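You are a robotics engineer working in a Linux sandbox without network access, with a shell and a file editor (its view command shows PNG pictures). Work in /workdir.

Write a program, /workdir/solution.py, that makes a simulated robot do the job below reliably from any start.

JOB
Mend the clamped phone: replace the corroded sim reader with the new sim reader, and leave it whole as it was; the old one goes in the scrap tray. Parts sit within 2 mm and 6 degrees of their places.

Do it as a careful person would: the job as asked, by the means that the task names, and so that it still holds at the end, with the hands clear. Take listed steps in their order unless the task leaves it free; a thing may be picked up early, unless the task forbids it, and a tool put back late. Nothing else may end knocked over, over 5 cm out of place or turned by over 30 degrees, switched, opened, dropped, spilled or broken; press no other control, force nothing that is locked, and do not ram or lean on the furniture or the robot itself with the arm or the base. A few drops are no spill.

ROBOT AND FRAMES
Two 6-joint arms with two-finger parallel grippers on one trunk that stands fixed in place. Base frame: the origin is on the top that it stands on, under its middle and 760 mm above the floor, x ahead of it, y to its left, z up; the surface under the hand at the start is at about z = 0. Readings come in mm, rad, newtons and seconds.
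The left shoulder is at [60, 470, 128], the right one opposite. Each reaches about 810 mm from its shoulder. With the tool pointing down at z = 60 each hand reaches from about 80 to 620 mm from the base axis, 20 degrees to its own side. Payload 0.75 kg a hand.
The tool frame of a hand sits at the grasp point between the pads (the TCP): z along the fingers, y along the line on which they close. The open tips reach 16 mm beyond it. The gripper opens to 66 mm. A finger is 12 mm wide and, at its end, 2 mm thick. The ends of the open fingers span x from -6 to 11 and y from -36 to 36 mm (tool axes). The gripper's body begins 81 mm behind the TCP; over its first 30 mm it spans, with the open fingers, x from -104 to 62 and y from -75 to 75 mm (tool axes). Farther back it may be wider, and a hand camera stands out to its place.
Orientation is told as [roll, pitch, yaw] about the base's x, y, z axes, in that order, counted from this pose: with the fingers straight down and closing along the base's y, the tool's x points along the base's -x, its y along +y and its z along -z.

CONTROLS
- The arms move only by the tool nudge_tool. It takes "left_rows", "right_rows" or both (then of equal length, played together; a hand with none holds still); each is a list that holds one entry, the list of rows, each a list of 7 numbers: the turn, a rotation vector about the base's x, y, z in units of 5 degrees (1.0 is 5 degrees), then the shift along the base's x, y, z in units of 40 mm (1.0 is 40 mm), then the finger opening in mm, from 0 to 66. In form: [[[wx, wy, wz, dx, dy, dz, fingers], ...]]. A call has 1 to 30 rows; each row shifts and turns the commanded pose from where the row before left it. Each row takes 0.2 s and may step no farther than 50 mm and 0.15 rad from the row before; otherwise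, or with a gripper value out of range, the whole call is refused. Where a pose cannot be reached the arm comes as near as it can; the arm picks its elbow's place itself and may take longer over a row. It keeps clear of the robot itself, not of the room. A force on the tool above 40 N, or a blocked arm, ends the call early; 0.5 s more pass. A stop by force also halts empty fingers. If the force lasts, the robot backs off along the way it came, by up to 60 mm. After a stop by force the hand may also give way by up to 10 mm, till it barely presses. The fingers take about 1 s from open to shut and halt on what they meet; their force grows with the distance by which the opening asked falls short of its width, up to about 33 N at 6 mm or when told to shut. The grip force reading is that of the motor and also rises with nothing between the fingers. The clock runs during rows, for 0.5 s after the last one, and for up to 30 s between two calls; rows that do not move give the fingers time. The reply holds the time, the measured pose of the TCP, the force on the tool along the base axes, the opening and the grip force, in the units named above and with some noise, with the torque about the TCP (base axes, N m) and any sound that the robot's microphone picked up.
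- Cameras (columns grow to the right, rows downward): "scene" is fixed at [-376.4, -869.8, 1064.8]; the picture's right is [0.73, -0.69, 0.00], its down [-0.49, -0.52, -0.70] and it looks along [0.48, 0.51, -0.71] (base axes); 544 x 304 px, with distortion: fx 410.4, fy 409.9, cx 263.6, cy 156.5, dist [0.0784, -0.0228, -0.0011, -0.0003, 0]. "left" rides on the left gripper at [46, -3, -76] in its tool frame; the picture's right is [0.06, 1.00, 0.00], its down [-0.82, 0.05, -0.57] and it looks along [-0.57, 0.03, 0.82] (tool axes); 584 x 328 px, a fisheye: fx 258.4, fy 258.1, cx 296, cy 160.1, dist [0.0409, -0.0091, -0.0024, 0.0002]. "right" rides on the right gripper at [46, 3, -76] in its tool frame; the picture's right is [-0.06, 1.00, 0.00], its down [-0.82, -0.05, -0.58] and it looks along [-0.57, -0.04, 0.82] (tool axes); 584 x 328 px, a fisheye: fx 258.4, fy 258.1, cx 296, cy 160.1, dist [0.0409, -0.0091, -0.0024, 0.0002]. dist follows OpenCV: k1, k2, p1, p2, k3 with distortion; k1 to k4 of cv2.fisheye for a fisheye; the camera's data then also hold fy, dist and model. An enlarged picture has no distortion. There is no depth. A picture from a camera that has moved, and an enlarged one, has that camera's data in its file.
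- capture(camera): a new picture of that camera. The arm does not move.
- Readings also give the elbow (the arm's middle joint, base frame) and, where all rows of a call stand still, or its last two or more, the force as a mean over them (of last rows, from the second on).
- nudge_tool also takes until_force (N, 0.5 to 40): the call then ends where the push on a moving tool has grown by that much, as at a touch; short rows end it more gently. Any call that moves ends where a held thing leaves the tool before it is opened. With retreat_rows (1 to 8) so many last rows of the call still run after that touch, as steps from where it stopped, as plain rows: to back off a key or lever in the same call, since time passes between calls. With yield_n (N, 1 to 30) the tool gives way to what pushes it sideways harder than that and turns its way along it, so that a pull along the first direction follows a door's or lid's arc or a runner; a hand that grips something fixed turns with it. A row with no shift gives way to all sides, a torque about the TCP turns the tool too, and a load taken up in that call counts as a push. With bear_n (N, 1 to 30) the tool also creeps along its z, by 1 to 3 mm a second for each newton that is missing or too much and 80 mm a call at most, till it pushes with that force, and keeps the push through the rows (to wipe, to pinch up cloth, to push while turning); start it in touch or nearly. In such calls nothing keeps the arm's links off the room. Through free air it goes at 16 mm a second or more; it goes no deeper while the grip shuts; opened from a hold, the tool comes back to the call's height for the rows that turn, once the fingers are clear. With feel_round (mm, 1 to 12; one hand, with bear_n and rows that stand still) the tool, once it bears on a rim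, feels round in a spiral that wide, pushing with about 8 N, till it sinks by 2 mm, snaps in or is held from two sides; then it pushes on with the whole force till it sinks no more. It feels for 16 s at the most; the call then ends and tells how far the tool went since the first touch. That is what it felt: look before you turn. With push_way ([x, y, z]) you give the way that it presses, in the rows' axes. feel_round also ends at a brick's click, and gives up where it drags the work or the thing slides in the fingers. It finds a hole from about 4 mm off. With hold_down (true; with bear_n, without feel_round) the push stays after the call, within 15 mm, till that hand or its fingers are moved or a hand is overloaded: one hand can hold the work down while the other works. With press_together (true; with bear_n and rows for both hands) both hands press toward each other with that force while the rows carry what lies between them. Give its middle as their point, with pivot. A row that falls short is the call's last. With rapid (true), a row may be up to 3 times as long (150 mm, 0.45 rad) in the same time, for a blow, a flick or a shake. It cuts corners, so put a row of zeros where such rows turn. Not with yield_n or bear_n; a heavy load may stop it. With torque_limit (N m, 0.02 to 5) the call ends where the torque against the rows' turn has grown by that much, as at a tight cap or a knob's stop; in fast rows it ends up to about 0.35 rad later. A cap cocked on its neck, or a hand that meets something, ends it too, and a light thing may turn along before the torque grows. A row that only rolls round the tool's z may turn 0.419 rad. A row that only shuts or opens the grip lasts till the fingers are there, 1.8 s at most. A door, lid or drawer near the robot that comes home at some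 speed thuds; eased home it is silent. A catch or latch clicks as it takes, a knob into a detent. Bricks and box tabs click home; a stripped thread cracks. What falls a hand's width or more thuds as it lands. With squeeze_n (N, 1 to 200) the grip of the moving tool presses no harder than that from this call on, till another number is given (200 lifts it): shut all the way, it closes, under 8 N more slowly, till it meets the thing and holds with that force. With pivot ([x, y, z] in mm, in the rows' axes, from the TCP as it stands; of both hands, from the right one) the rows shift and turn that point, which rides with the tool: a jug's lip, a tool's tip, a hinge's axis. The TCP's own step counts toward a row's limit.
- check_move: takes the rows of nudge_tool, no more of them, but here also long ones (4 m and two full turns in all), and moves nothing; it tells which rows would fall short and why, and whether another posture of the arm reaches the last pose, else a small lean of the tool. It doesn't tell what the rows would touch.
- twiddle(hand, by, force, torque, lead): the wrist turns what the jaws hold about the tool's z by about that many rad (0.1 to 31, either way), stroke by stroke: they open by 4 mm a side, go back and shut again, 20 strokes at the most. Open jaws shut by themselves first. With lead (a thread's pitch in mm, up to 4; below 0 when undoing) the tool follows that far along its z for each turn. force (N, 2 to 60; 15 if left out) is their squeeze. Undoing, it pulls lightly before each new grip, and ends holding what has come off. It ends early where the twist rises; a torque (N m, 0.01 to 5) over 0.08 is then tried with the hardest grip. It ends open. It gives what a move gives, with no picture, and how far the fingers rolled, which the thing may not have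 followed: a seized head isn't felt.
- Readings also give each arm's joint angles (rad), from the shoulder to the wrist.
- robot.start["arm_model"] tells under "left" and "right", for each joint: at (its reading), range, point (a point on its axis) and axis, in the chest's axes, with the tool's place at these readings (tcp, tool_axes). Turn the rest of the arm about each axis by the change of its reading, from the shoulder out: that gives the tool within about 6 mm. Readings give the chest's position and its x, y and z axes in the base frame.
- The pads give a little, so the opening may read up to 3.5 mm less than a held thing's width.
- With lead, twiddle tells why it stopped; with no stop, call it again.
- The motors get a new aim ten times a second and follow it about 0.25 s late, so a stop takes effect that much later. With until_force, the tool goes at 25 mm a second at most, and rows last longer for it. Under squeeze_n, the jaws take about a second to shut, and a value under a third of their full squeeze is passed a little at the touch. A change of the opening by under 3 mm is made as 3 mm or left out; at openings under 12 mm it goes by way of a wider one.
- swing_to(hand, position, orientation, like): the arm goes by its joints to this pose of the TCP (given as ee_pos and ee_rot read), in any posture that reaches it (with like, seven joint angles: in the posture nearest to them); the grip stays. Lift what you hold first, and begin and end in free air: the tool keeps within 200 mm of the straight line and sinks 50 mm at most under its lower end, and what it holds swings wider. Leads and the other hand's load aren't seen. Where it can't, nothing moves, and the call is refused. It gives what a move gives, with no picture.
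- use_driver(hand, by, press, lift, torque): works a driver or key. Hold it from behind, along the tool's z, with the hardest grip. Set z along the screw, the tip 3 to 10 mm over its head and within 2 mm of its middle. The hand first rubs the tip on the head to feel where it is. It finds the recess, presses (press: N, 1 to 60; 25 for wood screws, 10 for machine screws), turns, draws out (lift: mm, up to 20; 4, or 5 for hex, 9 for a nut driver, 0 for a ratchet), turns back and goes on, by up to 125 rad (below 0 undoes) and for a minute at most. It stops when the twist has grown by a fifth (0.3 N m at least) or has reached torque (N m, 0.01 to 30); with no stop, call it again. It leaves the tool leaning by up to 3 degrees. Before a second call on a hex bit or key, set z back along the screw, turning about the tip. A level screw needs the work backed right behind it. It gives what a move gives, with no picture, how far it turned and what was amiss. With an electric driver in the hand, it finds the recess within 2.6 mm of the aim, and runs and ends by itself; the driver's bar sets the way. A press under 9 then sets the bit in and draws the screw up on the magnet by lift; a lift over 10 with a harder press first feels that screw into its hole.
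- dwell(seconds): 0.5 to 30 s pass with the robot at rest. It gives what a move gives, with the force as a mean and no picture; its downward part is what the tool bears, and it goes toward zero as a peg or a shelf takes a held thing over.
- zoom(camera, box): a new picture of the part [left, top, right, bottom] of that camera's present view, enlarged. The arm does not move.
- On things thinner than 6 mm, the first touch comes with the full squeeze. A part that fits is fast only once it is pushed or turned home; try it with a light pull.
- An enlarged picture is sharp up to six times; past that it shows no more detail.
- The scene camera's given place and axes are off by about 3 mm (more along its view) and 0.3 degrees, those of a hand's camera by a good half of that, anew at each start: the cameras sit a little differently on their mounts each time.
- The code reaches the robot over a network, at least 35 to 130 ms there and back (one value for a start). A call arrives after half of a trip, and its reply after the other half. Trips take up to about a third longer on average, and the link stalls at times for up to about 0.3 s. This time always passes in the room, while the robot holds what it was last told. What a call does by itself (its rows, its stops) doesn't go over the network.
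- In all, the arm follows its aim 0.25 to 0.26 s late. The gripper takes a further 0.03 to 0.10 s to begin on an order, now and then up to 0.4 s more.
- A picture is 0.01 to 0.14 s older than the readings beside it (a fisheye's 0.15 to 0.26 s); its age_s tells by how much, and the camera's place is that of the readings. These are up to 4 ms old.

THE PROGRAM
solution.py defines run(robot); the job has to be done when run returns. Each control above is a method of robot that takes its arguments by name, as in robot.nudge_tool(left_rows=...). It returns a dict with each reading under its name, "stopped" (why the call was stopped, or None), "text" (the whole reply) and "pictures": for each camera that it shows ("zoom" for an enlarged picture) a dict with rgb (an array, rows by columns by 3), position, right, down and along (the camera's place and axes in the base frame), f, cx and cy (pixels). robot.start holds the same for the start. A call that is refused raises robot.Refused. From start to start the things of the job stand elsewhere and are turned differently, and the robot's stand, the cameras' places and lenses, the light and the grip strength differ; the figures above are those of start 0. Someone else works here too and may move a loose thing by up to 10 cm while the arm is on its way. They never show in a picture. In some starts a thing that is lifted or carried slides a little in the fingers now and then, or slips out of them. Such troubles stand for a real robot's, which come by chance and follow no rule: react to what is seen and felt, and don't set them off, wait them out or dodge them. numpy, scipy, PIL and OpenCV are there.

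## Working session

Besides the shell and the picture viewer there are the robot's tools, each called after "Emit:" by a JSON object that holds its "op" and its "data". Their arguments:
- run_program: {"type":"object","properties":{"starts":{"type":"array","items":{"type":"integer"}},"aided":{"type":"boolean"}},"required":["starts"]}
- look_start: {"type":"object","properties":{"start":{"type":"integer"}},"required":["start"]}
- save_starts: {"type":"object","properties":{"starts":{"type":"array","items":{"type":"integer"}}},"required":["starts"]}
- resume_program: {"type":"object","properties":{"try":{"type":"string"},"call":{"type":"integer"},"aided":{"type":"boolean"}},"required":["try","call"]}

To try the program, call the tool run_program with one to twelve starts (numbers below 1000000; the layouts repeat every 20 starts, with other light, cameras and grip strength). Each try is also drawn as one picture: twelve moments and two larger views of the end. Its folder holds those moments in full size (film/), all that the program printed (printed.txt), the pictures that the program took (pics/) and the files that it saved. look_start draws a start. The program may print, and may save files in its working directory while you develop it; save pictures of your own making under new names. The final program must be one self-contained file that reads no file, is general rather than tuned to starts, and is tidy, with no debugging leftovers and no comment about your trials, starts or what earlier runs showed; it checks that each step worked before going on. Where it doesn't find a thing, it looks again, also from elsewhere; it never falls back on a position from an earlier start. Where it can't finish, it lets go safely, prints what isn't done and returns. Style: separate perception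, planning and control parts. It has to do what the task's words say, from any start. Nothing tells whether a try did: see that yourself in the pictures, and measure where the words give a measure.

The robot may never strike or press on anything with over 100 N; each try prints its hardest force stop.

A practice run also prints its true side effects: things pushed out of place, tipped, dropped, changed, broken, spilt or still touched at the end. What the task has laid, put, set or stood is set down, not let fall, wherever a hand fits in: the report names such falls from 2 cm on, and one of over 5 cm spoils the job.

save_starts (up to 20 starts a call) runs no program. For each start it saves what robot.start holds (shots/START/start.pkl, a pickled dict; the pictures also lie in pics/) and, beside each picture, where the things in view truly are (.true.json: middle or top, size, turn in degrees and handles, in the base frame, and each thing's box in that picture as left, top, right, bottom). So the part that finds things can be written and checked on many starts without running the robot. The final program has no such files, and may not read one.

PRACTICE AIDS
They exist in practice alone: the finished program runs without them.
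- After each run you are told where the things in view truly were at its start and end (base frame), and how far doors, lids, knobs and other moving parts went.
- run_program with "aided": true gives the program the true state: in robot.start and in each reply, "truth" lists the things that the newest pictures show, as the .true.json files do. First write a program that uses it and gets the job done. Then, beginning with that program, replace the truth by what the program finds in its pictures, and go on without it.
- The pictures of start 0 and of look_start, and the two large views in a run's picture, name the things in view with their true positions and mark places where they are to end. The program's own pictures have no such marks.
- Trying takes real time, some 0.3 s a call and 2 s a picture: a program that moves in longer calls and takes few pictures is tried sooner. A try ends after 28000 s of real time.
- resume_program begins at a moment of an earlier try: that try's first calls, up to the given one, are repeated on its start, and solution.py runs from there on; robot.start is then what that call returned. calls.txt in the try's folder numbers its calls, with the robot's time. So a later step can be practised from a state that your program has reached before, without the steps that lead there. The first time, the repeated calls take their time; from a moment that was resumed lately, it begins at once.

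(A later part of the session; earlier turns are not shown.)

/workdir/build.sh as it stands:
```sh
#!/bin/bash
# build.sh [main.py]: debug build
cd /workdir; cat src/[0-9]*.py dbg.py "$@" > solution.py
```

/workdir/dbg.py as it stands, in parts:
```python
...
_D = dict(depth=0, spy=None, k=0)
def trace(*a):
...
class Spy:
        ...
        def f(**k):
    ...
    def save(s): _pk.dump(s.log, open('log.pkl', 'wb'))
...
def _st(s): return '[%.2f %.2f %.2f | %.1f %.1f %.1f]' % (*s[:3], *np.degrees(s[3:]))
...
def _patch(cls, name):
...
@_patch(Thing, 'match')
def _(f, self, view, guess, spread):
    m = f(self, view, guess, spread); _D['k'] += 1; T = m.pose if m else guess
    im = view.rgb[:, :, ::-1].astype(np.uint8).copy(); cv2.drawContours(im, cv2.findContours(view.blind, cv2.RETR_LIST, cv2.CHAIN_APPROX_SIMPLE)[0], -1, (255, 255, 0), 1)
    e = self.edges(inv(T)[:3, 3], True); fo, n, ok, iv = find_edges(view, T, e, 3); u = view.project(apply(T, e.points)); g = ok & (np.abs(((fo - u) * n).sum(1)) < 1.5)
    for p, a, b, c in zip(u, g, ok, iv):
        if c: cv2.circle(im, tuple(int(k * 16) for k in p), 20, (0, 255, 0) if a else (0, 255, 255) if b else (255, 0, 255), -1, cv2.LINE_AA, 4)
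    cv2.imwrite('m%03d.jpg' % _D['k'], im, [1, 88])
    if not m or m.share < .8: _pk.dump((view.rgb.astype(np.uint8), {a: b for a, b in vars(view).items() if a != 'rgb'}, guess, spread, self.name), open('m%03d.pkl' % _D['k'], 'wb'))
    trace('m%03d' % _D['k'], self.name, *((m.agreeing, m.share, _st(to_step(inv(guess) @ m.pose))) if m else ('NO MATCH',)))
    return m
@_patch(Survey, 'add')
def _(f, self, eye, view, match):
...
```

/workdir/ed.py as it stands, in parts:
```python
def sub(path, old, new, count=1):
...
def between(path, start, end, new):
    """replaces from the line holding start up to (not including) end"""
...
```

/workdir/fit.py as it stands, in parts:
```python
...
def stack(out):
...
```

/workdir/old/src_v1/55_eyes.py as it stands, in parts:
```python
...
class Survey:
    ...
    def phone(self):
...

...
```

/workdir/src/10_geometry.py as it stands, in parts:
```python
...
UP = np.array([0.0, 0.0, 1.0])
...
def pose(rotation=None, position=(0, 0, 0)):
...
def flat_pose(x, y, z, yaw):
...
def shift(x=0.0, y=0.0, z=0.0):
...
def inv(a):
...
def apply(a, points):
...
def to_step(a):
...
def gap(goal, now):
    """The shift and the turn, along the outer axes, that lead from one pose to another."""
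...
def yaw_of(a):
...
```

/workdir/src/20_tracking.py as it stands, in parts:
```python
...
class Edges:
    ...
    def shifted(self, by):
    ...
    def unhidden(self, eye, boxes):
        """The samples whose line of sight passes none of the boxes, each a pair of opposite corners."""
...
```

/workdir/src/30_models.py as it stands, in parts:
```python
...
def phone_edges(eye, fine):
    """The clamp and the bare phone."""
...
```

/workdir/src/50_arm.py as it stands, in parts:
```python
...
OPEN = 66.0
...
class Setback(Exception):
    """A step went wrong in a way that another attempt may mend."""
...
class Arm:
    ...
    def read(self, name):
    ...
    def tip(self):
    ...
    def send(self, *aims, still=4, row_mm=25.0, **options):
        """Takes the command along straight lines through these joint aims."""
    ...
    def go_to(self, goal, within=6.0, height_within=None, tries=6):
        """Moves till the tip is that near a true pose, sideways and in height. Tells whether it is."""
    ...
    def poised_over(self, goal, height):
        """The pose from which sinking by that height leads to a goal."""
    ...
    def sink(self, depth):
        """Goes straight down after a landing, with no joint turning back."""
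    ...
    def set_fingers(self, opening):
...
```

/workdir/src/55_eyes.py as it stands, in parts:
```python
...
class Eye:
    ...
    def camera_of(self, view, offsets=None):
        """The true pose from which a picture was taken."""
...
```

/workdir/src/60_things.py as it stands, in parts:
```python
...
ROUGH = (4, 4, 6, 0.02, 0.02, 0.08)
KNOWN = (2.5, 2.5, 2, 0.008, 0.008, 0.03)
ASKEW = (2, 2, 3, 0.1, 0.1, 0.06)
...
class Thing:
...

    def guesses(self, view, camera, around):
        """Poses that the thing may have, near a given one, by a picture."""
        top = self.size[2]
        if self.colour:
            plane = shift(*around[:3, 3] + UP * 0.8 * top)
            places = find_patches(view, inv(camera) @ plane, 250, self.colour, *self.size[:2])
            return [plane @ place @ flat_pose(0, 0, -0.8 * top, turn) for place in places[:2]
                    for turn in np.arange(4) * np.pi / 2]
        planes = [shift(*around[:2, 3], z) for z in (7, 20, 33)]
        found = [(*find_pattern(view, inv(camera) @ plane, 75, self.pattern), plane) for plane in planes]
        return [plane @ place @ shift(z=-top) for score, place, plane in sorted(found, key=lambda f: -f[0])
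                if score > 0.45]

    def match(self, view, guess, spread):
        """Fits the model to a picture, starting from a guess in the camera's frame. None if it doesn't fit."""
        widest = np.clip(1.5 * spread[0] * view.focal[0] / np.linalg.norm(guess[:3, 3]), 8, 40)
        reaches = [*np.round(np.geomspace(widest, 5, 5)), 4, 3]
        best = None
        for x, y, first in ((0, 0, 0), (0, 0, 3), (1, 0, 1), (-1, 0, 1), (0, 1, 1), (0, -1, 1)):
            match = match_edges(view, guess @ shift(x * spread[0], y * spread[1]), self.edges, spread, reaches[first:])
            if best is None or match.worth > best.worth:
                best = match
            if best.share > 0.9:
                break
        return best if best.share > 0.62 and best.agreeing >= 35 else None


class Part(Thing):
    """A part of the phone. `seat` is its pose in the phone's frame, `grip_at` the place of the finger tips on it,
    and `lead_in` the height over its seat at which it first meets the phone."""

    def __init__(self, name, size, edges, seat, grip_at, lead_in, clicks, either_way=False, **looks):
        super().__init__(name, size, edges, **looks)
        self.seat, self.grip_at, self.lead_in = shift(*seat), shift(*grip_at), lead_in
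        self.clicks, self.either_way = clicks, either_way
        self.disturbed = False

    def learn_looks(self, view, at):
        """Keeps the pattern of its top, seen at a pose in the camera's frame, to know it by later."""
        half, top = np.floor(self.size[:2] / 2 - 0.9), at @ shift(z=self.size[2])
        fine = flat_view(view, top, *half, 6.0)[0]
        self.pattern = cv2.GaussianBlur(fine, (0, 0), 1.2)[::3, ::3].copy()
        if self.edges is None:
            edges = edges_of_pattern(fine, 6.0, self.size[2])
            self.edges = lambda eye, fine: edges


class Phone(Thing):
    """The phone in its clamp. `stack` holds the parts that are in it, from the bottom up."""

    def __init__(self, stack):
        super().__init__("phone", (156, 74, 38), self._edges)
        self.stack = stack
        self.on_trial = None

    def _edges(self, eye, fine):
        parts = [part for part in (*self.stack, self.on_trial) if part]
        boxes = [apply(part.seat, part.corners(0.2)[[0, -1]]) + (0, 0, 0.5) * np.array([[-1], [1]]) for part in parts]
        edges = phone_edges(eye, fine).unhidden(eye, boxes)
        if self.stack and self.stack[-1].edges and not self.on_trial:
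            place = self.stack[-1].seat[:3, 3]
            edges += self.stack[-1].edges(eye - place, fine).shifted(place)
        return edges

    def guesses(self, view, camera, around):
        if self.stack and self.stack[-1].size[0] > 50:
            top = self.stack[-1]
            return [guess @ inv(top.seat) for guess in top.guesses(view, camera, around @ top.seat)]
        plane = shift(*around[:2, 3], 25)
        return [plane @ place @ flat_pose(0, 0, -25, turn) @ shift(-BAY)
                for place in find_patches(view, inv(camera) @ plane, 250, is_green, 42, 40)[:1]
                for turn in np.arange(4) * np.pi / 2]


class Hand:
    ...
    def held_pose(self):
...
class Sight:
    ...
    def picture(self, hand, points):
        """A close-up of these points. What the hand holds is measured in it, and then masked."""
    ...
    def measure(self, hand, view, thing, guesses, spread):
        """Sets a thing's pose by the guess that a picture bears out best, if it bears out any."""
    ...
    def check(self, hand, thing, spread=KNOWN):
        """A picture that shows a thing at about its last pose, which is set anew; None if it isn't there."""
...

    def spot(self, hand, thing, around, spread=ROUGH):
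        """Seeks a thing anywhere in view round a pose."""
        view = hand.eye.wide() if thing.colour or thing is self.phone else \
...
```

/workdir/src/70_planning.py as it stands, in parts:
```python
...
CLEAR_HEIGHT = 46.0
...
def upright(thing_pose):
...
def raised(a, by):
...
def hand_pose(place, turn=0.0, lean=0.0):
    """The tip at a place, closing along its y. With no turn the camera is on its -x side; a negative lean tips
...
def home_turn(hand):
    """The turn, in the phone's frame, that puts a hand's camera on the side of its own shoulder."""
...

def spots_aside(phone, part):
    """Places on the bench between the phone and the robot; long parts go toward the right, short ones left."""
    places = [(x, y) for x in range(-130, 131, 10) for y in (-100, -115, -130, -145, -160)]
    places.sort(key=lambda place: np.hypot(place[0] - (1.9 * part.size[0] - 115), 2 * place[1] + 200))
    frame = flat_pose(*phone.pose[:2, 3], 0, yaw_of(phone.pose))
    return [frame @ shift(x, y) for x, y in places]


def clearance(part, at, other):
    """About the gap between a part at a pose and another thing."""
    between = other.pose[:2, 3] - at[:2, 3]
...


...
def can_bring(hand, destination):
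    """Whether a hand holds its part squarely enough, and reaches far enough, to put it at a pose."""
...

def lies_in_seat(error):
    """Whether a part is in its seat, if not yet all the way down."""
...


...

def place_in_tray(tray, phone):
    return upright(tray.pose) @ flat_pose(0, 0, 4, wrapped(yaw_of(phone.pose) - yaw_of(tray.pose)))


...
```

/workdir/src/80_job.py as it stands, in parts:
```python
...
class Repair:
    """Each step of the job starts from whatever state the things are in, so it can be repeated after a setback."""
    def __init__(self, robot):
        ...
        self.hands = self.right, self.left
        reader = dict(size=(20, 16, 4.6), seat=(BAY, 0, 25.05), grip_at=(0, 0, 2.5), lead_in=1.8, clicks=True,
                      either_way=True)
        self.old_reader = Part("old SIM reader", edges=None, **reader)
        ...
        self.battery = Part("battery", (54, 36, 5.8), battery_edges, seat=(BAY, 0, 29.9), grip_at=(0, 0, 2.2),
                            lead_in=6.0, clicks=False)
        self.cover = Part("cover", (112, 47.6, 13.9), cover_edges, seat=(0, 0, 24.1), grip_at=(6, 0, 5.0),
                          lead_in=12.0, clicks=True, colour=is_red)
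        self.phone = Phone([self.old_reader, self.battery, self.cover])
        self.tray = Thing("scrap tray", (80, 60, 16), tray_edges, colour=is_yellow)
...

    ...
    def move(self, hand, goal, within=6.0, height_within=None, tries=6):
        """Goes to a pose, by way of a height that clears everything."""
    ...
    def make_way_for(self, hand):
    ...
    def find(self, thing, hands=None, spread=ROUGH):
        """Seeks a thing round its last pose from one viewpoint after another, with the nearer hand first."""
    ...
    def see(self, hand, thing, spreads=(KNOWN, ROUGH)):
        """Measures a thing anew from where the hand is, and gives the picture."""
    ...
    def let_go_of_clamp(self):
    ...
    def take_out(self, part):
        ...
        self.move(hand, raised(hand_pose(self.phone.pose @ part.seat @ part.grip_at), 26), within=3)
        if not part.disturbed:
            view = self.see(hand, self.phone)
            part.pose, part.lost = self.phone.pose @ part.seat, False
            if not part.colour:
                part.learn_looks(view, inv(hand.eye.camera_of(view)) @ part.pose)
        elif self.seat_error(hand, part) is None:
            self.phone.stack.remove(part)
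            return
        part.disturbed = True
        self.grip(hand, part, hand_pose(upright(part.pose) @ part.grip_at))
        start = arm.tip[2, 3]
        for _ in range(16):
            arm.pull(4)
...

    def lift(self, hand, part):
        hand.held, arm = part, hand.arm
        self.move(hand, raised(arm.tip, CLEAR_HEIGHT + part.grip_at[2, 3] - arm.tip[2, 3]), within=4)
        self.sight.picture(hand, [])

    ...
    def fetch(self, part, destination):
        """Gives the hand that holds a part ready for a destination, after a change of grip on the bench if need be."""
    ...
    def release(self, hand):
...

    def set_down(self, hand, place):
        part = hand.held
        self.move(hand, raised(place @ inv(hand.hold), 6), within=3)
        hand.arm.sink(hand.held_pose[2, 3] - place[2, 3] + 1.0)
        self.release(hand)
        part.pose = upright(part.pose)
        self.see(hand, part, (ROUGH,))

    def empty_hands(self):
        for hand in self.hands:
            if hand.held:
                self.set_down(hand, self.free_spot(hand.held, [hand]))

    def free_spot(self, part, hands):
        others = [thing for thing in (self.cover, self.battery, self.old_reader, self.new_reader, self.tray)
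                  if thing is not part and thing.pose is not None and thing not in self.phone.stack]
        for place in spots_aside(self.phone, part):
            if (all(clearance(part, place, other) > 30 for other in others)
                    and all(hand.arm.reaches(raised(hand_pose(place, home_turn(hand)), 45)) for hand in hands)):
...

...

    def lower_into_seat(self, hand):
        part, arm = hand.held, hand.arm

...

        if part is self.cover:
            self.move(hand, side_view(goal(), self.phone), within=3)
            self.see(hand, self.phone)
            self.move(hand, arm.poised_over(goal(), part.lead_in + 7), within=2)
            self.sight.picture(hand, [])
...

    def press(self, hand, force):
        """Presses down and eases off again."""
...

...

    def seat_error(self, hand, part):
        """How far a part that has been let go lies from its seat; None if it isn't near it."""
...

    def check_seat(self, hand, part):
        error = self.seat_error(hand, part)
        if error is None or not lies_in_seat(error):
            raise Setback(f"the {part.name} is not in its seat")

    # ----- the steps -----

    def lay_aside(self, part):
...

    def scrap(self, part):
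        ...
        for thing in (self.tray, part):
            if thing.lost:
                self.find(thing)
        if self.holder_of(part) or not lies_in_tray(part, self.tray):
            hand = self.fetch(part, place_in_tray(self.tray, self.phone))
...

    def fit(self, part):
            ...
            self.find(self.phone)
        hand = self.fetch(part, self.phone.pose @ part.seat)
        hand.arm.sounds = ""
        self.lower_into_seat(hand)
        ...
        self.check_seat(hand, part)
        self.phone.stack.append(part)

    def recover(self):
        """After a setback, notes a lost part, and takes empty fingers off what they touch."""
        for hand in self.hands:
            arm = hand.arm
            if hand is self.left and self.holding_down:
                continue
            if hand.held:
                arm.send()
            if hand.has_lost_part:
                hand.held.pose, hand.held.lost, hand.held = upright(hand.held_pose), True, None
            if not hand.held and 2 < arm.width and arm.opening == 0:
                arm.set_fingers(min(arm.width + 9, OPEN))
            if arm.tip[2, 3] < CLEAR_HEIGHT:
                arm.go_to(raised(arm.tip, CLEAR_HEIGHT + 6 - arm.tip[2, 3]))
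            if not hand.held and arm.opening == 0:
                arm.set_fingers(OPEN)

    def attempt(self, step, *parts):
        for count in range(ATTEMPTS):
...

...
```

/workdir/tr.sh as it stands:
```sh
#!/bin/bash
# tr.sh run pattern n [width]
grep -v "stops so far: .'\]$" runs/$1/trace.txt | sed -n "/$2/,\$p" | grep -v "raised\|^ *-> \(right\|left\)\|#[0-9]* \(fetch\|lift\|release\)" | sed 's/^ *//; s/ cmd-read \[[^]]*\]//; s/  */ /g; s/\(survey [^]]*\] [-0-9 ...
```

View /workdir/pics/a.png

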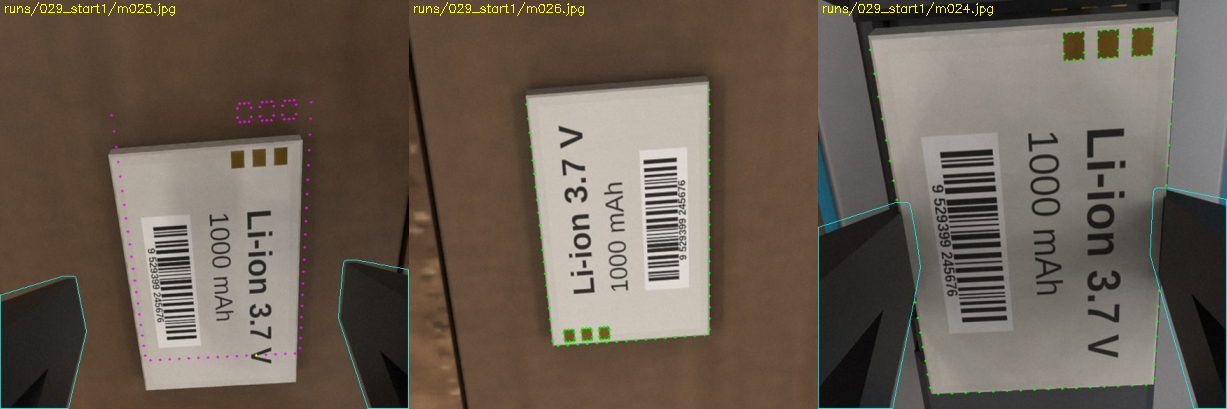

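```bash
cd /workdir && python3 - <<'E'
from ed import *
sub(T,'def match(self, view, guess, spread):','def match(self, view, guess, spread, least=35):')
sub(T,'best.agreeing >= 35','best.agreeing >= least')
between(T,'class Part(Thing)','    def learn_looks','''class Part(Thing):
    """A part of the phone. `seat` is its pose in the phone's frame and `grip_at` the place of the finger tips on it.
    On its way into the seat, it first meets the phone at the height `lead_in`, and is guided from `guided` on."""

    def __init__(self, name, size, edges, seat, grip_at, lead_in, guided, clicks, either_way=False, **looks):
        super().__init__(name, size, edges, **looks)
        self.seat, self.grip_at, self.lead_in, self.guided = shift(*seat), shift(*grip_at), lead_in, guided
        self.clicks, self.either_way = clicks, either_way
        self.disturbed = False

''')
between(T,'class Phone(Thing)','    def guesses','''class Phone(Thing):
    """The phone in its clamp. `stack` holds the parts that are in it, from the bottom up."""

    def __init__(self, stack, spare):
        super().__init__("phone", (156, 74, 38), self._edges)
        self.stack, self.parts = stack, [*stack, spare]

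    def _box(self, part):
        seated = part in self.stack and not part.disturbed
        corners = apply(part.seat, part.corners(0.2)) if seated else apply(inv(self.pose) @ part.pose, part.corners(1))
        return corners.min(0) - 0.5 * UP, corners.max(0) + 0.5 * UP

    def _edges(self, eye, fine):
        loose = [self._box(part) for part in self.parts if part not in self.stack and part.pose is not None]
        edges = phone_edges(eye, fine).unhidden(eye, [self._box(part) for part in self.stack])
        top = self.stack[-1] if self.stack else None
        if top and top.edges and not top.disturbed:
            edges += top.edges(eye - top.seat[:3, 3], fine).shifted(top.seat[:3, 3])
        return edges.unhidden(eye, loose)

''')
sub(T,'''    def spot(self''','''    def confirms(self, hand, thing):
        """Whether the little that shows of a thing is still about where it was."""
        view = self.picture(hand, apply(thing.pose, thing.corners(8)))
        guess = inv(hand.eye.camera_of(view)) @ thing.pose
        match = thing.match(view, guess, KNOWN, least=18)
        return bool(match) and np.hypot(*to_step(inv(guess) @ match.pose)[:2]) < 4.5

    def spot(self''')
between(P,'def spots_aside','def clearance','''def spots_aside(phone, part):
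    """Places on the bench between the phone and the robot; long parts go toward the right, short ones left."""
    wanted = np.interp(part.size[0], (20, 54, 112), (-80, 10, 125))
    places = [(x, y) for x in range(-130, 171, 5) for y in (-100, -115, -130, -145, -160)]
    places.sort(key=lambda place: np.hypot(place[0] - wanted, place[1] + 100))
    frame = flat_pose(*phone.pose[:2, 3], 0, yaw_of(phone.pose))
    return [frame @ shift(x, y) for x, y in places]


''')
between(P,'def lies_in_seat','def place_in_tray','''def lies_in_seat(part, phone):
    """Whether a part is in its seat, if not yet all the way down."""
    error = to_step(inv(phone.pose @ part.seat) @ part.pose)
    return (np.hypot(*error[:2]) < 1.7 and abs(error[5]) < 0.07
            and np.abs(error[3:5] * part.size[1::-1] / 2).max() < 2.6)


def displaced(a, phone, by):
    """A pose shifted along the phone's axes."""
    return shift(*phone.pose[:3, :3] @ by) @ a


''')
sub(J,'lead_in=1.8, clicks=True,\n                      either_way=True)','lead_in=1.8, guided=1.0,\n                      clicks=True, either_way=True)')
sub(J,'lead_in=6.0, clicks','lead_in=6.0, guided=2.4, clicks')
sub(J,'lead_in=12.0, clicks','lead_in=12.0, guided=6.0, clicks')
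sub(J,'self.battery, self.cover])','self.battery, self.cover], self.new_reader)')
between(J,'        if not part.disturbed:','        part.disturbed = True','''        view = self.see(hand, self.phone)
        seat = self.phone.pose @ part.seat
        if not part.disturbed:
            part.pose, part.lost = seat, False
            if not part.colour:
                part.learn_looks(view, inv(hand.eye.camera_of(view)) @ seat)
        elif not self.sight.measure(hand, view, part, [seat], ASKEW):
            part.lost = True
            self.phone.stack.remove(part)
            return
''')
sub(J,'''        self.phone.stack.remove(part)
        self.lift(hand, part)
''','''        self.phone.stack.remove(part)
        self.lift(hand, part)
        self.move(hand, displaced(arm.tip, self.phone, (45, 0, 0)))
''')
sub(J,'''        hand.held, arm = part, hand.arm
''','''        hand.held, part.pose, arm = part, None, hand.arm
''')
between(J,'    def set_down(','    def empty_hands','''    def set_down(self, hand, place):
        part = hand.held
        if (inv(self.phone.pose) @ place)[0, 3] < 5:
            self.make_way_for(hand)
        self.move(hand, raised(place @ inv(hand.hold), 28))
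        self.sight.picture(hand, [])
        self.move(hand, raised(place @ inv(hand.hold), 6), within=3)
        hand.arm.sink(hand.held_pose[2, 3] - place[2, 3] + 1.0)
        self.release(hand)
        if not self.sight.check(hand, part, ROUGH):
            self.find(part)

''')
sub(J,'''        others = [thing for thing in (self.cover, self.battery, self.old_reader, self.new_reader, self.tray)
''','''        others = [thing for thing in (*self.phone.parts, self.tray)
''')
sub(J,'clearance(part, place, other) > 30','clearance(part, place, other) > 25')
between(J,'    def lower_into_seat','    def press(self','''    def look_before_covering(self):
        """The held cover hides the phone, so the empty hand measures it from where it will fit the cover."""
        hand, cover = self.right, self.cover
        if cover.lost:
            self.find(cover)
        if cover.pose is None or clearance(cover, cover.pose, self.phone) < 0:
            self.lay_aside(cover)
        self.make_way_for(hand)
        self.move(hand, raised(hand_pose(self.phone.pose @ cover.seat @ cover.grip_at, home_turn(hand)), 30), within=3)
        self.see(hand, self.phone)

    def lower_into_seat(self, hand):
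        """Lowers the held part, and lifts it again where it strays sideways before the seat guides it."""
        part, arm = hand.held, hand.arm

        def goal():
            return self.phone.pose @ part.seat @ inv(hand.hold)

        if part is self.cover:
            self.move(hand, displaced(goal() @ shift(45), self.phone, (0, -62, 26)))
            if not self.sight.confirms(hand, self.phone):
                raise Setback("the phone is not where it was")
        else:
            self.move(hand, raised(goal(), 21), within=3)
            self.see(hand, self.phone)
        for _ in range(5):
            self.move(hand, arm.poised_over(goal(), part.lead_in + 4), within=2)
            if part is self.cover:
                self.sight.picture(hand, [])
            else:
                self.see(hand, self.phone)
            if not can_bring(hand, self.phone.pose @ part.seat):
                raise Setback(f"the {part.name} has slid in the fingers")
            self.move(hand, arm.poised_over(goal(), part.lead_in + 2), within=0.5, height_within=1.2, tries=12)
            arm.sink(gap(arm.tip, goal())[2] - part.guided)
            if np.hypot(*gap(arm.tip, goal())[:2]) < 0.9:
                break
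        arm.sink(gap(arm.tip, goal())[2] + 1.0)

''')
between(J,'    def seat_error','    # ----- the steps','''    def check_seat(self, hand, part):
        view = self.see(hand, self.phone)
        part.lost = not self.sight.measure(hand, view, part, [self.phone.pose @ part.seat, part.pose], ASKEW)
        if part.lost or not lies_in_seat(part, self.phone):
            raise Setback(f"the {part.name} is not in its seat")

''')
sub(J,'''            if thing.lost:
                self.find(thing)
        if self.holder_of''','''            if thing.lost:
                self.find(thing)
        if self.holder_of''')
sub(J,'''        hand = self.fetch(part, self.phone.pose @ part.seat)
''','''        if part is self.cover:
            self.look_before_covering()
        hand = self.fetch(part, self.phone.pose @ part.seat)
''')
sub(J,'''        self.phone.stack.append(part)
''','''        self.phone.stack.append(part)
        part.disturbed = False
''')
between(J,'    def recover(','    def attempt','''    def recover(self):
        """After a setback, notes a lost part, and takes empty fingers off what they touch."""
        for hand in self.hands:
            arm = hand.arm
            if hand is self.left:
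                self.let_go_of_clamp()
            if hand.held:
                arm.send()
            if hand.has_lost_part:
                hand.held.pose, hand.held.lost, hand.held = upright(hand.held_pose), True, None
            if not hand.held and arm.opening == 0 and arm.width > 2:
                arm.set_fingers(min(arm.width + 9, OPEN))
            if arm.tip[2, 3] < CLEAR_HEIGHT:
                arm.go_to(raised(arm.tip, CLEAR_HEIGHT + 6 - arm.tip[2, 3]))
            if not hand.held and arm.opening == 0:
                arm.set_fingers(OPEN)

''')
sub('dbg.py','''def _(f, self, view, guess, spread):
    m = f(self, view, guess, spread);''','''def _(f, self, view, guess, spread, **k):
    m = f(self, view, guess, spread, **k);''')
sub('dbg.py','''@_patch(Survey, 'add')''','''_lis = lies_in_seat
def lies_in_seat(part, phone):
    trace('seat error', part.name, _st(to_step(inv(phone.pose @ part.seat) @ part.pose))); return _lis(part, phone)
@_patch(Arm, 'sink')
def _(f, self, depth):
    t = self.tip; _D['quiet'] = True
    try: f(self, depth)
    finally: _D['quiet'] = False
    trace('sink', depth, 'went', _st(gap(self.tip, t)), 'to', self.tip[:3, 3], 'F', self.read('contact_force'))
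@_patch(Survey, 'add')''')
E
cat > exp.py <<'E'
def run(robot):
    import io,contextlib
    robot=Spy(robot); out=io.StringIO()
    with contextlib.redirect_stdout(out):
        try: Repair(robot).run()
        except Exception: _tb.print_exc(file=out)
    robot.save(); open('trace.txt','w').write(out.getvalue())
    print('\n'.join(l.strip()[:110] for l in out.getvalue().split('\n') if l.startswith(('Setback:','The phone','Giving')) or 'Error' in l)[-700:])
E
./build.sh exp.py && python3 -c "import solution"
```

```text
(no output)
```

Emit:
{"op": "run_program", "data": {"starts": [1,2,9,10]}}

```text
start 1: the program ran to its end; ended at 715 s after 292 calls; force stops 0; side effects: none; picture: runs/030_start1/film.png
truly, at the start (base frame, mm): clamped keypad phone middle [343.0, 10.0, 19.0], turned -90.0 degrees; new sim reader middle [345.0, 170.0, 18.0], turned -90.0 degrees; battery cover middle [343.0, 10.0, 32.0], turned -90.0 degrees; scrap tray top [323.0, -189.0, 17.0], turned -90.0 degrees; scrap tray middle [323.0, -189.0, 21.0], turned -90.0 degrees; spare part pad middle [345.0, 170.0, 10.0], turned -90.0 degrees; right mouse button middle [430.0, -263.0, 37.0], slid to -0.0 (shut 0.0, open 1.0); computer mouse middle [405.0, -277.0, 32.0], turned 4.0 degrees; magnet pin middle [472.0, 97.0, 16.0], turned -86.0 degrees; silicone work mat middle [450.0, 100.0, 4.0], turned -90.0 degrees; glue remover middle [504.0, -174.0, 28.0], turned 9.0 degrees; opening card middle [430.0, -34.0, 4.0], turned -20.0 degrees; tweezer leg middle [463.0, 24.0, 7.0], turned to -0.0 degrees (shut 0.0, open 5.0); precision screwdriver middle [490.0, -108.0, 12.0], turned -4.0 degrees; toothbrush middle [496.0, -91.0, 12.0], turned -4.0 degrees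; tweezers middle [459.0, 17.0, 7.0], turned -159.0 degrees
truly, at the end (base frame, mm): clamped keypad phone middle [344.0, 10.0, 19.0], turned -90.0 degrees; keypad phone battery middle [244.0, 2.0, 3.0], turned -90.0 degrees; new sim reader middle [346.0, 170.0, 18.0], turned -90.0 degrees; battery cover middle [229.0, -113.0, 7.0], turned -90.0 degrees; corroded sim reader middle [244.0, 68.0, 2.0], turned -90.0 degrees; scrap tray top [323.0, -189.0, 17.0], turned -90.0 degrees; scrap tray middle [323.0, -189.0, 21.0], turned -90.0 degrees; computer mouse middle [405.0, -277.0, 32.0], turned 4.0 degrees; spare part pad middle [346.0, 170.0, 10.0], turned -90.0 degrees; scroll wheel middle [429.0, -276.0, 41.0], turned to 0.0 degrees (shut 0.0, open 360.0); right mouse button middle [430.0, -263.0, 37.0], slid to -0.0 (shut 0.0, open 1.0); left mouse button middle [432.0, -289.0, 37.0], slid to -0.0 (shut 0.0, open 1.0); hot air hose middle [403.0, 359.0, 27.0]; glue remover middle [504.0, -174.0, 28.0], turned 9.0 degrees; mouse pad middle [498.0, -304.0, 14.0], turned -89.0 degrees; magnet pin middle [473.0, 97.0, 16.0], turned -86.0 degrees
truly, parts that move: right mouse button slides from 0 (shut) to 1 (open) mm: -0 at the start, -0 to -0 on the way, -0 at the end; tweezer leg turns from 0 (shut) to 5 (open) degrees: -0 at the start, -0 to -0 on the way, -0 at the end; scroll wheel turns from 0 (shut) to 360 (open) degrees: 0 at the start, 0 to 0 on the way, 0 at the end; remover speed button slides from 0 (shut) to 1 (open) mm: -0 at the start, -0 to -0 on the way, -0 at the end; remover power button slides from 0 (shut) to 1 (open) mm: -0 at the start, -0 to -0 on the way, -0 at the end; left mouse button slides from 0 (shut) to 1 (open) mm: -0 at the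 start, -0 to -0 on the way, -0 at the end
and): the held thing left the tool; the commanded
Setback: the right arm was stopped: stopped in row 5 (right hand): the held thing left the tool; the commanded
Setback: the right arm was stopped: stopped in row 4 (right hand): the held thing left the tool; the commanded
Setback: the right arm was stopped: stopped in row 4 (right hand): the held thing left the tool; the commanded
Setback: the right arm was stopped: stopped in row 4 (right hand): the held thing left the tool; the commanded
Setback: the fingers missed the old SIM reader.
Setback: the fingers missed the old SIM reader.
Giving up, as it went wrong too often. Not done: put the old SIM reader in the scrap tray, fit the new SIM rea

start 2: the program ran to its end; ended at 604 s after 273 calls; force stops 0; side effects: none; picture: runs/030_start2/film.png
truly, at the start (base frame, mm): clamped keypad phone middle [343.0, 10.0, 19.0], turned -90.0 degrees; new sim reader middle [345.0, 170.0, 18.0], turned -90.0 degrees; battery cover middle [343.0, 10.0, 32.0], turned -90.0 degrees; scrap tray top [331.0, -182.0, 17.0], turned -92.0 degrees; scrap tray middle [331.0, -182.0, 21.0], turned -92.0 degrees; spare part pad middle [345.0, 170.0, 10.0], turned -90.0 degrees; right mouse button middle [430.0, -263.0, 37.0], slid to -0.0 (shut 0.0, open 1.0); magnet pin middle [472.0, 97.0, 16.0], turned -86.0 degrees; computer mouse middle [405.0, -277.0, 32.0], turned 4.0 degrees; opening card middle [430.0, -34.0, 4.0], turned -20.0 degrees; silicone work mat middle [450.0, 100.0, 4.0], turned -90.0 degrees; glue remover middle [504.0, -174.0, 28.0], turned 9.0 degrees; toothbrush middle [496.0, -91.0, 12.0], turned -4.0 degrees; precision screwdriver middle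 [490.0, -108.0, 12.0], turned -3.0 degrees; magnet pin middle [511.0, 125.0, 16.0], turned -86.0 degrees; tweezer leg middle [463.0, 24.0, 7.0], turned to -0.0 degrees (shut 0.0, open 5.0)
truly, at the end (base frame, mm): clamped keypad phone middle [344.0, 11.0, 19.0], turned -90.0 degrees; battery cover middle [344.0, 11.0, 32.0], turned -90.0 degrees; corroded sim reader middle [332.0, -185.0, 19.0], turned -90.0 degrees; scrap tray top [332.0, -181.0, 17.0], turned -92.0 degrees; scrap tray middle [332.0, -181.0, 21.0], turned -92.0 degrees; spare part pad middle [346.0, 170.0, 10.0], turned -90.0 degrees; computer mouse middle [405.0, -277.0, 32.0], turned 4.0 degrees; scroll wheel middle [429.0, -276.0, 41.0], turned to 0.0 degrees (shut 0.0, open 360.0); right mouse button middle [430.0, -263.0, 37.0], slid to -0.0 (shut 0.0, open 1.0); left mouse button middle [432.0, -289.0, 37.0], slid to -0.0 (shut 0.0, open 1.0); hot air hose middle [402.0, 360.0, 27.0]; glue remover middle [504.0, -174.0, 28.0], turned 9.0 degrees; mouse pad middle [498.0, -304.0, 14.0], turned -89.0 degrees; wide tooth comb middle [458.0, 387.0, 4.0], turned -33.0 degrees; magnet pin middle [473.0, 97.0, 16.0], turned -86.0 degrees; remover speed button middle [528.0, -145.0, 27.0], slid to -0.0 (shut 0.0, open 1.0)
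truly, parts that move: right mouse button slides from 0 (shut) to 1 (open) mm: -0 at the start, -0 to -0 on the way, -0 at the end; tweezer leg turns from 0 (shut) to 5 (open) degrees: -0 at the start, -0 to -0 on the way, -0 at the end; scroll wheel turns from 0 (shut) to 360 (open) degrees: 0 at the start, 0 to 0 on the way, 0 at the end; remover speed button slides from 0 (shut) to 1 (open) mm: -0 at the start, -0 to -0 on the way, -0 at the end; left mouse button slides from 0 (shut) to 1 (open) mm: -0 at the start, -0 to -0 on the way, -0 at the end
The phone is mended.

start 9: the program ran to its end; ended at 667 s after 312 calls; force stops 0; side effects: none; picture: runs/030_start9/film.png
truly, at the start (base frame, mm): clamped keypad phone middle [343.0, -40.0, 19.0], turned -90.0 degrees; new sim reader middle [345.0, 120.0, 18.0], turned -90.0 degrees; battery cover middle [343.0, -40.0, 32.0], turned -90.0 degrees; scrap tray top [334.0, -236.0, 17.0], turned -85.0 degrees; spare part pad middle [345.0, 120.0, 10.0], turned -90.0 degrees; magnet pin middle [472.0, 47.0, 16.0], turned -86.0 degrees; silicone work mat middle [450.0, 50.0, 4.0], turned -90.0 degrees; magnet pin middle [511.0, 75.0, 16.0], turned -86.0 degrees; hot air hose middle [402.0, 309.0, 27.0]; phone mainboard middle [511.0, 48.0, 16.0], turned -86.0 degrees; scrap tray middle [334.0, -236.0, 21.0], turned -85.0 degrees; magnet pin middle [509.0, 21.0, 16.0], turned -86.0 degrees; tweezer leg middle [463.0, -26.0, 7.0], turned to -0.0 degrees (shut 0.0, open 5.0); tweezers middle [459.0, -33.0, 7.0], turned -159.0 degrees; board holder plate middle [537.0, 43.0, 9.0], turned -105.0 degrees; magnet pin middle [549.0, 59.0, 16.0], turned -86.0 degrees
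truly, at the end (base frame, mm): clamped keypad phone middle [344.0, -39.0, 19.0], turned -90.0 degrees; new sim reader middle [344.0, -46.0, 28.0], turned -90.0 degrees; battery cover middle [344.0, -39.0, 32.0], turned -90.0 degrees; corroded sim reader middle [333.0, -237.0, 19.0], turned -89.0 degrees; scrap tray top [335.0, -235.0, 17.0], turned -85.0 degrees; scrap tray middle [335.0, -235.0, 21.0], turned -85.0 degrees; computer mouse middle [405.0, -327.0, 32.0], turned 4.0 degrees; scroll wheel middle [429.0, -326.0, 41.0], turned to 0.0 degrees (shut 0.0, open 360.0); right mouse button middle [430.0, -313.0, 37.0], slid to -0.0 (shut 0.0, open 1.0); spare part pad middle [346.0, 121.0, 10.0], turned -90.0 degrees; left mouse button middle [432.0, -339.0, 37.0], slid to -0.0 (shut 0.0, open 1.0); hot air hose middle [402.0, 309.0, 27.0]; glue remover middle [504.0, -224.0, 28.0], turned 9.0 degrees; mouse pad middle [498.0, -354.0, 14.0], turned -89.0 degrees; wide tooth comb middle [458.0, 338.0, 4.0], turned -33.0 degrees; magnet pin middle [473.0, 48.0, 16.0], turned -86.0 degrees
truly, parts that move: tweezer leg turns from 0 (shut) to 5 (open) degrees: -0 at the start, -0 to -0 on the way, -0 at the end; right mouse button slides from 0 (shut) to 1 (open) mm: -0 at the start, -0 to -0 on the way, -0 at the end; scroll wheel turns from 0 (shut) to 360 (open) degrees: 0 at the start, 0 to 0 on the way, 0 at the end; left mouse button slides from 0 (shut) to 1 (open) mm: -0 at the start, -0 to -0 on the way, -0 at the end; remover speed button slides from 0 (shut) to 1 (open) mm: -0 at the start, -0 to -0 on the way, -0 at the end
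Setback: the battery is not where it was.
The phone is mended.

start 10: the program ran to its end; ended at 593 s after 280 calls; force stops 0; side effects: none; picture: runs/030_start10/film.png
truly, at the start (base frame, mm): clamped keypad phone middle [293.0, 10.0, 19.0], turned -90.0 degrees; new sim reader middle [295.0, 170.0, 18.0], turned -90.0 degrees; battery cover middle [293.0, 10.0, 32.0], turned -90.0 degrees; scrap tray top [280.0, -188.0, 17.0], turned -90.0 degrees; scrap tray middle [280.0, -188.0, 21.0], turned -90.0 degrees; right mouse button middle [380.0, -263.0, 37.0], slid to -0.0 (shut 0.0, open 1.0); glue remover middle [454.0, -174.0, 28.0], turned 9.0 degrees; scroll wheel middle [379.0, -276.0, 41.0], turned to 0.0 degrees (shut 0.0, open 360.0); opening card middle [380.0, -34.0, 4.0], turned -20.0 degrees; precision screwdriver middle [440.0, -108.0, 12.0], turned -4.0 degrees; toothbrush middle [446.0, -91.0, 12.0], turned -4.0 degrees; computer mouse middle [355.0, -277.0, 32.0], turned 4.0 degrees; left mouse button middle [382.0, -289.0, 37.0], slid to -0.0 (shut 0.0, open 1.0); spare part pad middle [295.0, 170.0, 10.0], turned -90.0 degrees; slim screwdriver middle [485.0, -129.0, 4.0], turned 0.0 degrees; magnet pin middle [422.0, 97.0, 16.0], turned -86.0 degrees
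truly, at the end (base frame, mm): clamped keypad phone middle [294.0, 11.0, 19.0], turned -90.0 degrees; battery cover middle [294.0, 11.0, 32.0], turned -90.0 degrees; corroded sim reader middle [280.0, -188.0, 19.0], turned -90.0 degrees; scrap tray top [281.0, -187.0, 17.0], turned -90.0 degrees; scrap tray middle [281.0, -187.0, 21.0], turned -90.0 degrees; computer mouse middle [355.0, -277.0, 32.0], turned 4.0 degrees; scroll wheel middle [379.0, -276.0, 41.0], turned to 0.0 degrees (shut 0.0, open 360.0); right mouse button middle [380.0, -263.0, 37.0], slid to -0.0 (shut 0.0, open 1.0); left mouse button middle [382.0, -289.0, 37.0], slid to -0.0 (shut 0.0, open 1.0); spare part pad middle [296.0, 170.0, 10.0], turned -90.0 degrees; hot air hose middle [353.0, 359.0, 27.0]; glue remover middle [454.0, -174.0, 28.0], turned 9.0 degrees; mouse pad middle [448.0, -304.0, 14.0], turned -89.0 degrees; precision screwdriver middle [441.0, -108.0, 12.0], turned -4.0 degrees; wide tooth comb middle [408.0, 387.0, 4.0], turned -33.0 degrees; magnet pin middle [423.0, 97.0, 16.0], turned -86.0 degrees
truly, parts that move: right mouse button slides from 0 (shut) to 1 (open) mm: -0 at the start, -0 to -0 on the way, -0 at the end; scroll wheel turns from 0 (shut) to 360 (open) degrees: 0 at the start, 0 to 0 on the way, 0 at the end; left mouse button slides from 0 (shut) to 1 (open) mm: -0 at the start, -0 to -0 on the way, -0 at the end; tweezer leg turns from 0 (shut) to 5 (open) degrees: -0 at the start, -0 to -0 on the way, -0 at the end
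Setback: the battery is not where it was.
The phone is mended.
```

```bash
cd /workdir; ./tr.sh 030_start1 "take_out old" 150 | grep -v "^survey" | cut -c1-135
```

```text
#97 take_out old SIM reader
send right [245.12 -2.72 28.24] F [ 0.2 1.8 -3.1] w 27.8 L 19.8 18 
m028 phone 118 0.92 [-0.34 -0.23 0.20 | -0.1 -0.1 0.0]
#102 grip right old SIM reader <345.0 -4.2 27.7 yaw 88.9 tilt 0.0>
go right ok 3 steps <345.0 -4.2 27.7 yaw 88.9 tilt 0.0> [-0.30 0.16 0.09 | 0.3 -0.0 -0.1] [ -6.5 -11.1 -0.1]
send right [343.8 -3.55 27.21] F [-4.9 -7.3 -0.2] w 14.8 L 19.9 18 
!! [109 t=216] stopped in row 3 (right hand): the held thing left the tool; the commanded pose is now the measured one ['stopped in row
Setback: the right arm was stopped: stopped in row 3 (right hand): the held thing left the tool; the commanded pose is now the measured
#109 recover
send right [345.98 -4.28 58.27] F [-1.7 -1.9 -6.9] w 66.0 L 19.3 18 
send left [349.42 33.99 19.11] F [ 3.3 -4. 7.7] w 59.0 L 7.7 1
#114 scrap old SIM reader
#114 take_out old SIM reader
send left [344.7 40.25 59.22] F [ 2.7 -2.9 -3.5] w 59.0 L -3.5 
m029 phone 131 0.9 [-0.04 -1.02 -0.12 | 0.4 0.4 0.3]
go left ok 1 steps <345.0 40.4 20.0 yaw 89.3 tilt 44.7> [0.18 0.08 -0.41 | 0.2 -0.0 0.1] [-6.7 6.5 1.7]
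send left [350.73 31.19 19.18] F [-3.8 5.6 19. ] w 59.2 L 19.0 18 18
send right [ 289.97 -237. 190.28] F [4.1 4.8 1.3] w 28.0 L 20.4 18 
m030 phone 98 0.91 [-0.10 0.98 0.36 | -0.5 -0.2 -0.2]
m031 old SIM reader 90 1.0 [0.08 -0.12 -0.25 | -0.4 -0.6 -0.2]
#126 grip right old SIM reader <345.3 -4.9 27.5 yaw 88.9 tilt 0.0>
go right ok 1 steps <345.3 -4.9 27.5 yaw 88.9 tilt 0.0> [-0.88 -0.43 -0.17 | 0.1 -0.0 0.0] [ -7.6 -11.8 -1. ]
send right [344.17 -4.92 27.18] F [ -7.9 -10.8 0.1] w 14.8 L 19.3 18 
!! [130 t=274] stopped in row 2 (right hand): the held thing left the tool; the commanded pose is now the measured one ['stopped in row
Setback: the right arm was stopped: stopped in row 2 (right hand): the held thing left the tool; the commanded pose is now the measured
#130 recover
send right [347.8 -2.75 51.22] F [ 6.5 11.5 -2.2] w 66.0 L 20.6 18 
send left [349.67 34.58 18.93] F [ 3.3 -4.4 6.1] w 59.0 L 6.1 1
#135 scrap old SIM reader
#135 take_out old SIM reader
send left [345.87 40.18 59.43] F [ 1.8 -2.2 -3.4] w 59.0 L -3.4 
m032 phone 130 0.9 [-0.12 -0.74 -0.03 | 0.5 0.3 0.1]
go left ok 1 steps <345.6 40.1 20.0 yaw 89.3 tilt 44.7> [-0.26 -1.24 0.49 | -0.2 0.2 -0.0] [-5.4 4.5 2. ]
send left [351.29 29.71 19.07] F [-3.6 4.6 19.5] w 59.2 L 19.5 18 18
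send right [ 289.06 -238.21 190.72] F [-0.6 0.1 -2.9] w 28.0 L 20.0 18 
m033 phone 107 0.91 [0.03 0.97 -0.41 | -0.4 -0.3 -0.1]
m034 old SIM reader 90 1.0 [0.11 -0.10 -0.29 | -0.3 -0.6 -0.2]
#147 grip right old SIM reader <346.0 -5.3 27.1 yaw 89.0 tilt 0.0>
go right ok 2 steps <346.0 -5.3 27.1 yaw 89.0 tilt 0.0> [-1.00 -0.23 -0.16 | -0.2 0.1 0.1] [ -6.6 -11. 0.6]
send right [344.33 -5.1 26.79] F [ -8.2 -11.1 0.5] w 14.8 L 19.9 18 
!! [153 t=340] stopped in row 5 (right hand): the held thing left the tool; the commanded pose is now the measured one ['stopped in row
Setback: the right arm was stopped: stopped in row 5 (right hand): the held thing left the tool; the commanded pose is now the measured
#153 recover
send right [348.37 -4.43 52.85] F [ 5. 8.5 -2.3] w 66.0 L 19.9 18 
send left [349.53 34.19 19.03] F [ 1.9 -2.8 4.2] w 59.0 L 4.2 1
#158 scrap old SIM reader
#158 take_out old SIM reader
send left [344.55 40. 58.99] F [ 3.4 -2. -2.8] w 59.0 L -2.8 
m035 phone 131 0.9 [-0.04 -1.05 0.22 | 0.3 0.2 0.1]
go left ok 1 steps <345.9 39.7 19.9 yaw 89.3 tilt 44.7> [-0.29 -1.20 1.65 | -0.1 0.1 -0.1] [-5.9 4.9 1.9]
send left [351.77 29.25 19.07] F [-4.4 5.1 20.1] w 59.2 L 20.1 18 18
send right [ 290.91 -238.55 190.69] F [-0.4 1.4 -1.3] w 28.0 L 20.2 18 
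m036 phone 106 0.92 [-0.12 0.71 0.05 | -0.3 -0.3 -0.2]
m037 old SIM reader 90 1.0 [0.09 -0.10 -0.17 | -0.3 -0.5 -0.1]
#169 grip right old SIM reader <346.0 -5.4 27.4 yaw 89.0 tilt 0.0>
go right ok 1 steps <346.0 -5.4 27.4 yaw 89.0 tilt 0.0> [-0.88 -0.17 -0.02 | 0.1 0.0 -0.0] [ -5.5 -11.2 0.6]
send right [344.54 -5.12 27.2 ] F [ -6.9 -11. 0.1] w 14.8 L 19.4 18 
!! [174 t=397] stopped in row 4 (right hand): the held thing left the tool; the commanded pose is now the measured one ['stopped in row
Setback: the right arm was stopped: stopped in row 4 (right hand): the held thing left the tool; the commanded pose is now the measured
#174 recover
send right [347.51 -2.12 54.66] F [ 9.3 15.5 -0.8] w 65.6 L 20.1 18 
send left [350.97 32.66 18.71] F [ 3.7 -4.1 6.2] w 59.0 L 6.2 1
#179 scrap old SIM reader
#179 take_out old SIM reader
send left [342.52 40.52 57.43] F [ 2.7 -2.3 -3.3] w 59.0 L -3.3 
m038 phone 134 0.91 [0.31 -0.50 -0.00 | 0.2 0.3 0.2]
go left ok 2 steps <346.5 39.2 19.9 yaw 89.3 tilt 44.7> [-0.57 -1.07 0.10 | -0.4 0.0 -0.3] [-4.2 5.8 2.7]
send left [352.22 28.99 18.93] F [-3.7 3.6 20.1] w 59.2 L 20.1 18 18
send right [ 286.73 -239.13 191.07] F [ 0.1 1.1 -1.6] w 27.6 L 19.1 18 
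m039 phone 106 0.92 [-0.26 0.51 0.28 | -0.2 -0.2 -0.2]
m040 old SIM reader 90 1.0 [0.09 -0.06 -0.34 | -0.3 -0.7 -0.1]
#192 grip right old SIM reader <346.3 -5.8 27.4 yaw 89.0 tilt 0.0>
go right ok 1 steps <346.3 -5.8 27.4 yaw 89.0 tilt 0.0> [-0.69 -0.18 0.04 | -0.1 0.1 -0.1] [ -7.1 -10. -0.2]
send right [344.84 -5.32 27.21] F [ -8.2 -10.9 0.4] w 14.8 L 19.9 18 
!! [196 t=458] stopped in row 4 (right hand): the held thing left the tool; the commanded pose is now the measured one ['stopped in row
Setback: the right arm was stopped: stopped in row 4 (right hand): the held thing left the tool; the commanded pose is now the measured
#196 recover
send right [348.1 -4.26 52.69] F [ 1.6 2.6 -4.7] w 66.0 L 19.2 18 
send left [350.92 32.16 18.87] F [ 2.9 -3.8 7. ] w 59.0 L 7.0 1
#202 scrap old SIM reader
#202 take_out old SIM reader
send left [347.87 38.8 55.72] F [-3.9 3.9 1.9] w 59.0 L 1.9 
m041 phone 133 0.9 [0.08 -0.63 -0.32 | 0.3 0.2 0.2]
go left ok 3 steps <346.5 39.1 19.8 yaw 89.3 tilt 44.7> [0.46 -0.01 -0.27 | 0.0 -0.1 0.0] [-5.7 4.6 2.4]
send left [352.43 29.26 18.9 ] F [-3.7 4.4 20. ] w 59.2 L 20.0 18 18
send right [ 289.35 -241.51 189.44] F [ 0.6 0.9 -1.7] w 28.0 L 20.5 18 
m042 phone 108 0.9 [-0.10 0.56 0.24 | -0.5 -0.2 -0.1]
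m043 old SIM reader 90 1.0 [0.10 -0.11 -0.23 | -0.2 -0.5 -0.2]
#217 grip right old SIM reader <346.6 -6.1 27.4 yaw 89.0 tilt 0.0>
go right ok 4 steps <346.6 -6.1 27.4 yaw 89.0 tilt 0.0> [-0.04 0.63 0.00 | -0.2 0.1 0.1] [ -6.7 -10.8 0. ]
send right [345.06 -4.49 27.04] F [-5.2 -7.7 0. ] w 14.8 L 19.7 18 
!! [224 t=541] stopped in row 4 (right hand): the held thing left the tool; the commanded pose is now the measured one ['stopped in row
Setback: the right arm was stopped: stopped in row 4 (right hand): the held thing left the tool; the commanded pose is now the measured
#224 recover
send right [350.85 -4.55 56.22] F [ 6.6 9.4 -1.5] w 66.0 L 19.4 18 
send left [352.09 32.7 19.04] F [ 3.3 -4.3 5.4] w 59.0 L 5.4 1
#230 scrap old SIM reader
#230 take_out old SIM reader
send left [347.01 39.03 61.13] F [ 1.6 -2. -4.2] w 59.0 L -4.2 
m044 phone 134 0.9 [0.12 -0.40 -0.08 | 0.5 0.2 0.1]
go left ok 3 steps <346.9 38.8 19.9 yaw 89.3 tilt 44.7> [-0.49 -1.00 0.15 | -0.2 0.1 -0.0] [-5.2 5.5 2.5]
send left [352.54 28.28 18.98] F [-3.2 3. 20.4] w 59.2 L 20.4 18 18
send right [ 289.34 -240.97 190.96] F [-0.2 1.7 -2.3] w 28.0 L 20.2 18 
m045 phone 108 0.92 [-0.07 0.52 -0.27 | -0.2 -0.3 -0.2]
m046 old SIM reader 90 1.0 [0.10 -0.10 -0.21 | -0.3 -0.5 -0.1]
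#244 grip right old SIM reader <346.9 -6.3 27.2 yaw 89.1 tilt 0.0>
go right ok 3 steps <346.9 -6.3 27.2 yaw 89.1 tilt 0.0> [0.18 -0.02 -0.31 | 0.0 -0.0 -0.0] [ -7.7 -10.7 -0.7]
send right [345.54 -5.61 26.49] F [ -8.9 -11.5 -0.2] w 14.8 L 20.4 18 
!! [250 t=616] None ['heard: pop']
send right [346.68 -5.95 31.76] F [ 1.6 1.6 -4.2] w 14.8 L 20.4 18 
m047 old SIM reader NO MATCH
m048 old SIM reader NO MATCH
tip in part [ 0.02 -0.01 2.19] [0.37 0.44 0. ]
#254 set_down right <247.9 62.4 0.0 yaw -90.8 tilt 0.0>
send left [352.06 32.19 18.59] F [ 2.3 -3.4 5.3] w 59.0 L 5.3 1
m049 old SIM reader NO MATCH
m050 old SIM reader NO MATCH
tip in part [ 0.02 -0.01 2.19] [0.37 0.44 0. ]
sink 8.28 went [0.30 -0.70 -7.03 | -0.6 0.1 -0.4] to [248.53 61.72 2.43] F [-0.6 -2.5 5.1]
send right [248.71 62.13 2.12] F [-0.8 -3.1 2.9] w 24.8 L -0.5 
m051 old SIM reader 90 1.0 [0.48 1.67 1.06 | 0.2 0.0 -0.1]
#271 pick_up old SIM reader <318.6 -196.9 14.6 yaw -90.8 tilt 0.0>
send right [248.76 62.71 27.83] F [ 6.1 15.6 -1.7] w 27.8 L 0.2 
m052 old SIM reader 89 0.99 [0.07 -3.25 0.04 | -0.0 0.3 0.1]
#277 grip right old SIM reader <246.9 61.2 3.8 yaw -91.0 tilt 0.0>
go right ok 1 steps <246.9 61.2 3.8 yaw -91.0 tilt 0.0> [0.08 -0.65 0.45 | -0.2 -0.1 0.0] [ -3.9 -10.3 0.7]
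send right [247.11 60.54 4.07] F [-3.4 -8. 0.9] w 0.0 L -0.6 
Setback: the fingers missed the old SIM reader.
#280 recover
send right [247.78 64.8 56.7 ] F [ 6.1 16. 2.5] w 66.0 L 0.4 
#282 scrap old SIM reader
#282 pick_up old SIM reader <318.6 -196.9 14.6 yaw -90.8 tilt 0.0>
send right [247.29 65.02 56.77] F [ 5.7 16.3 1.2] w 28.0 L -0.4 
m053 old SIM reader 89 0.99 [0.04 -0.07 -0.21 | -0.1 0.2 -0.0]
#286 grip right old SIM reader <246.9 61.2 3.6 yaw -91.0 tilt 0.0>
go right ok 1 steps <246.9 61.2 3.6 yaw -91.0 tilt 0.0> [-0.41 -0.46 0.19 | 0.1 -0.0 0.1] [-2.2 -4.1 0.6]
send right [249.54 60.2 5.01] F [ 0.8 -2. 3. ] w 0.0 L 0.0 
```

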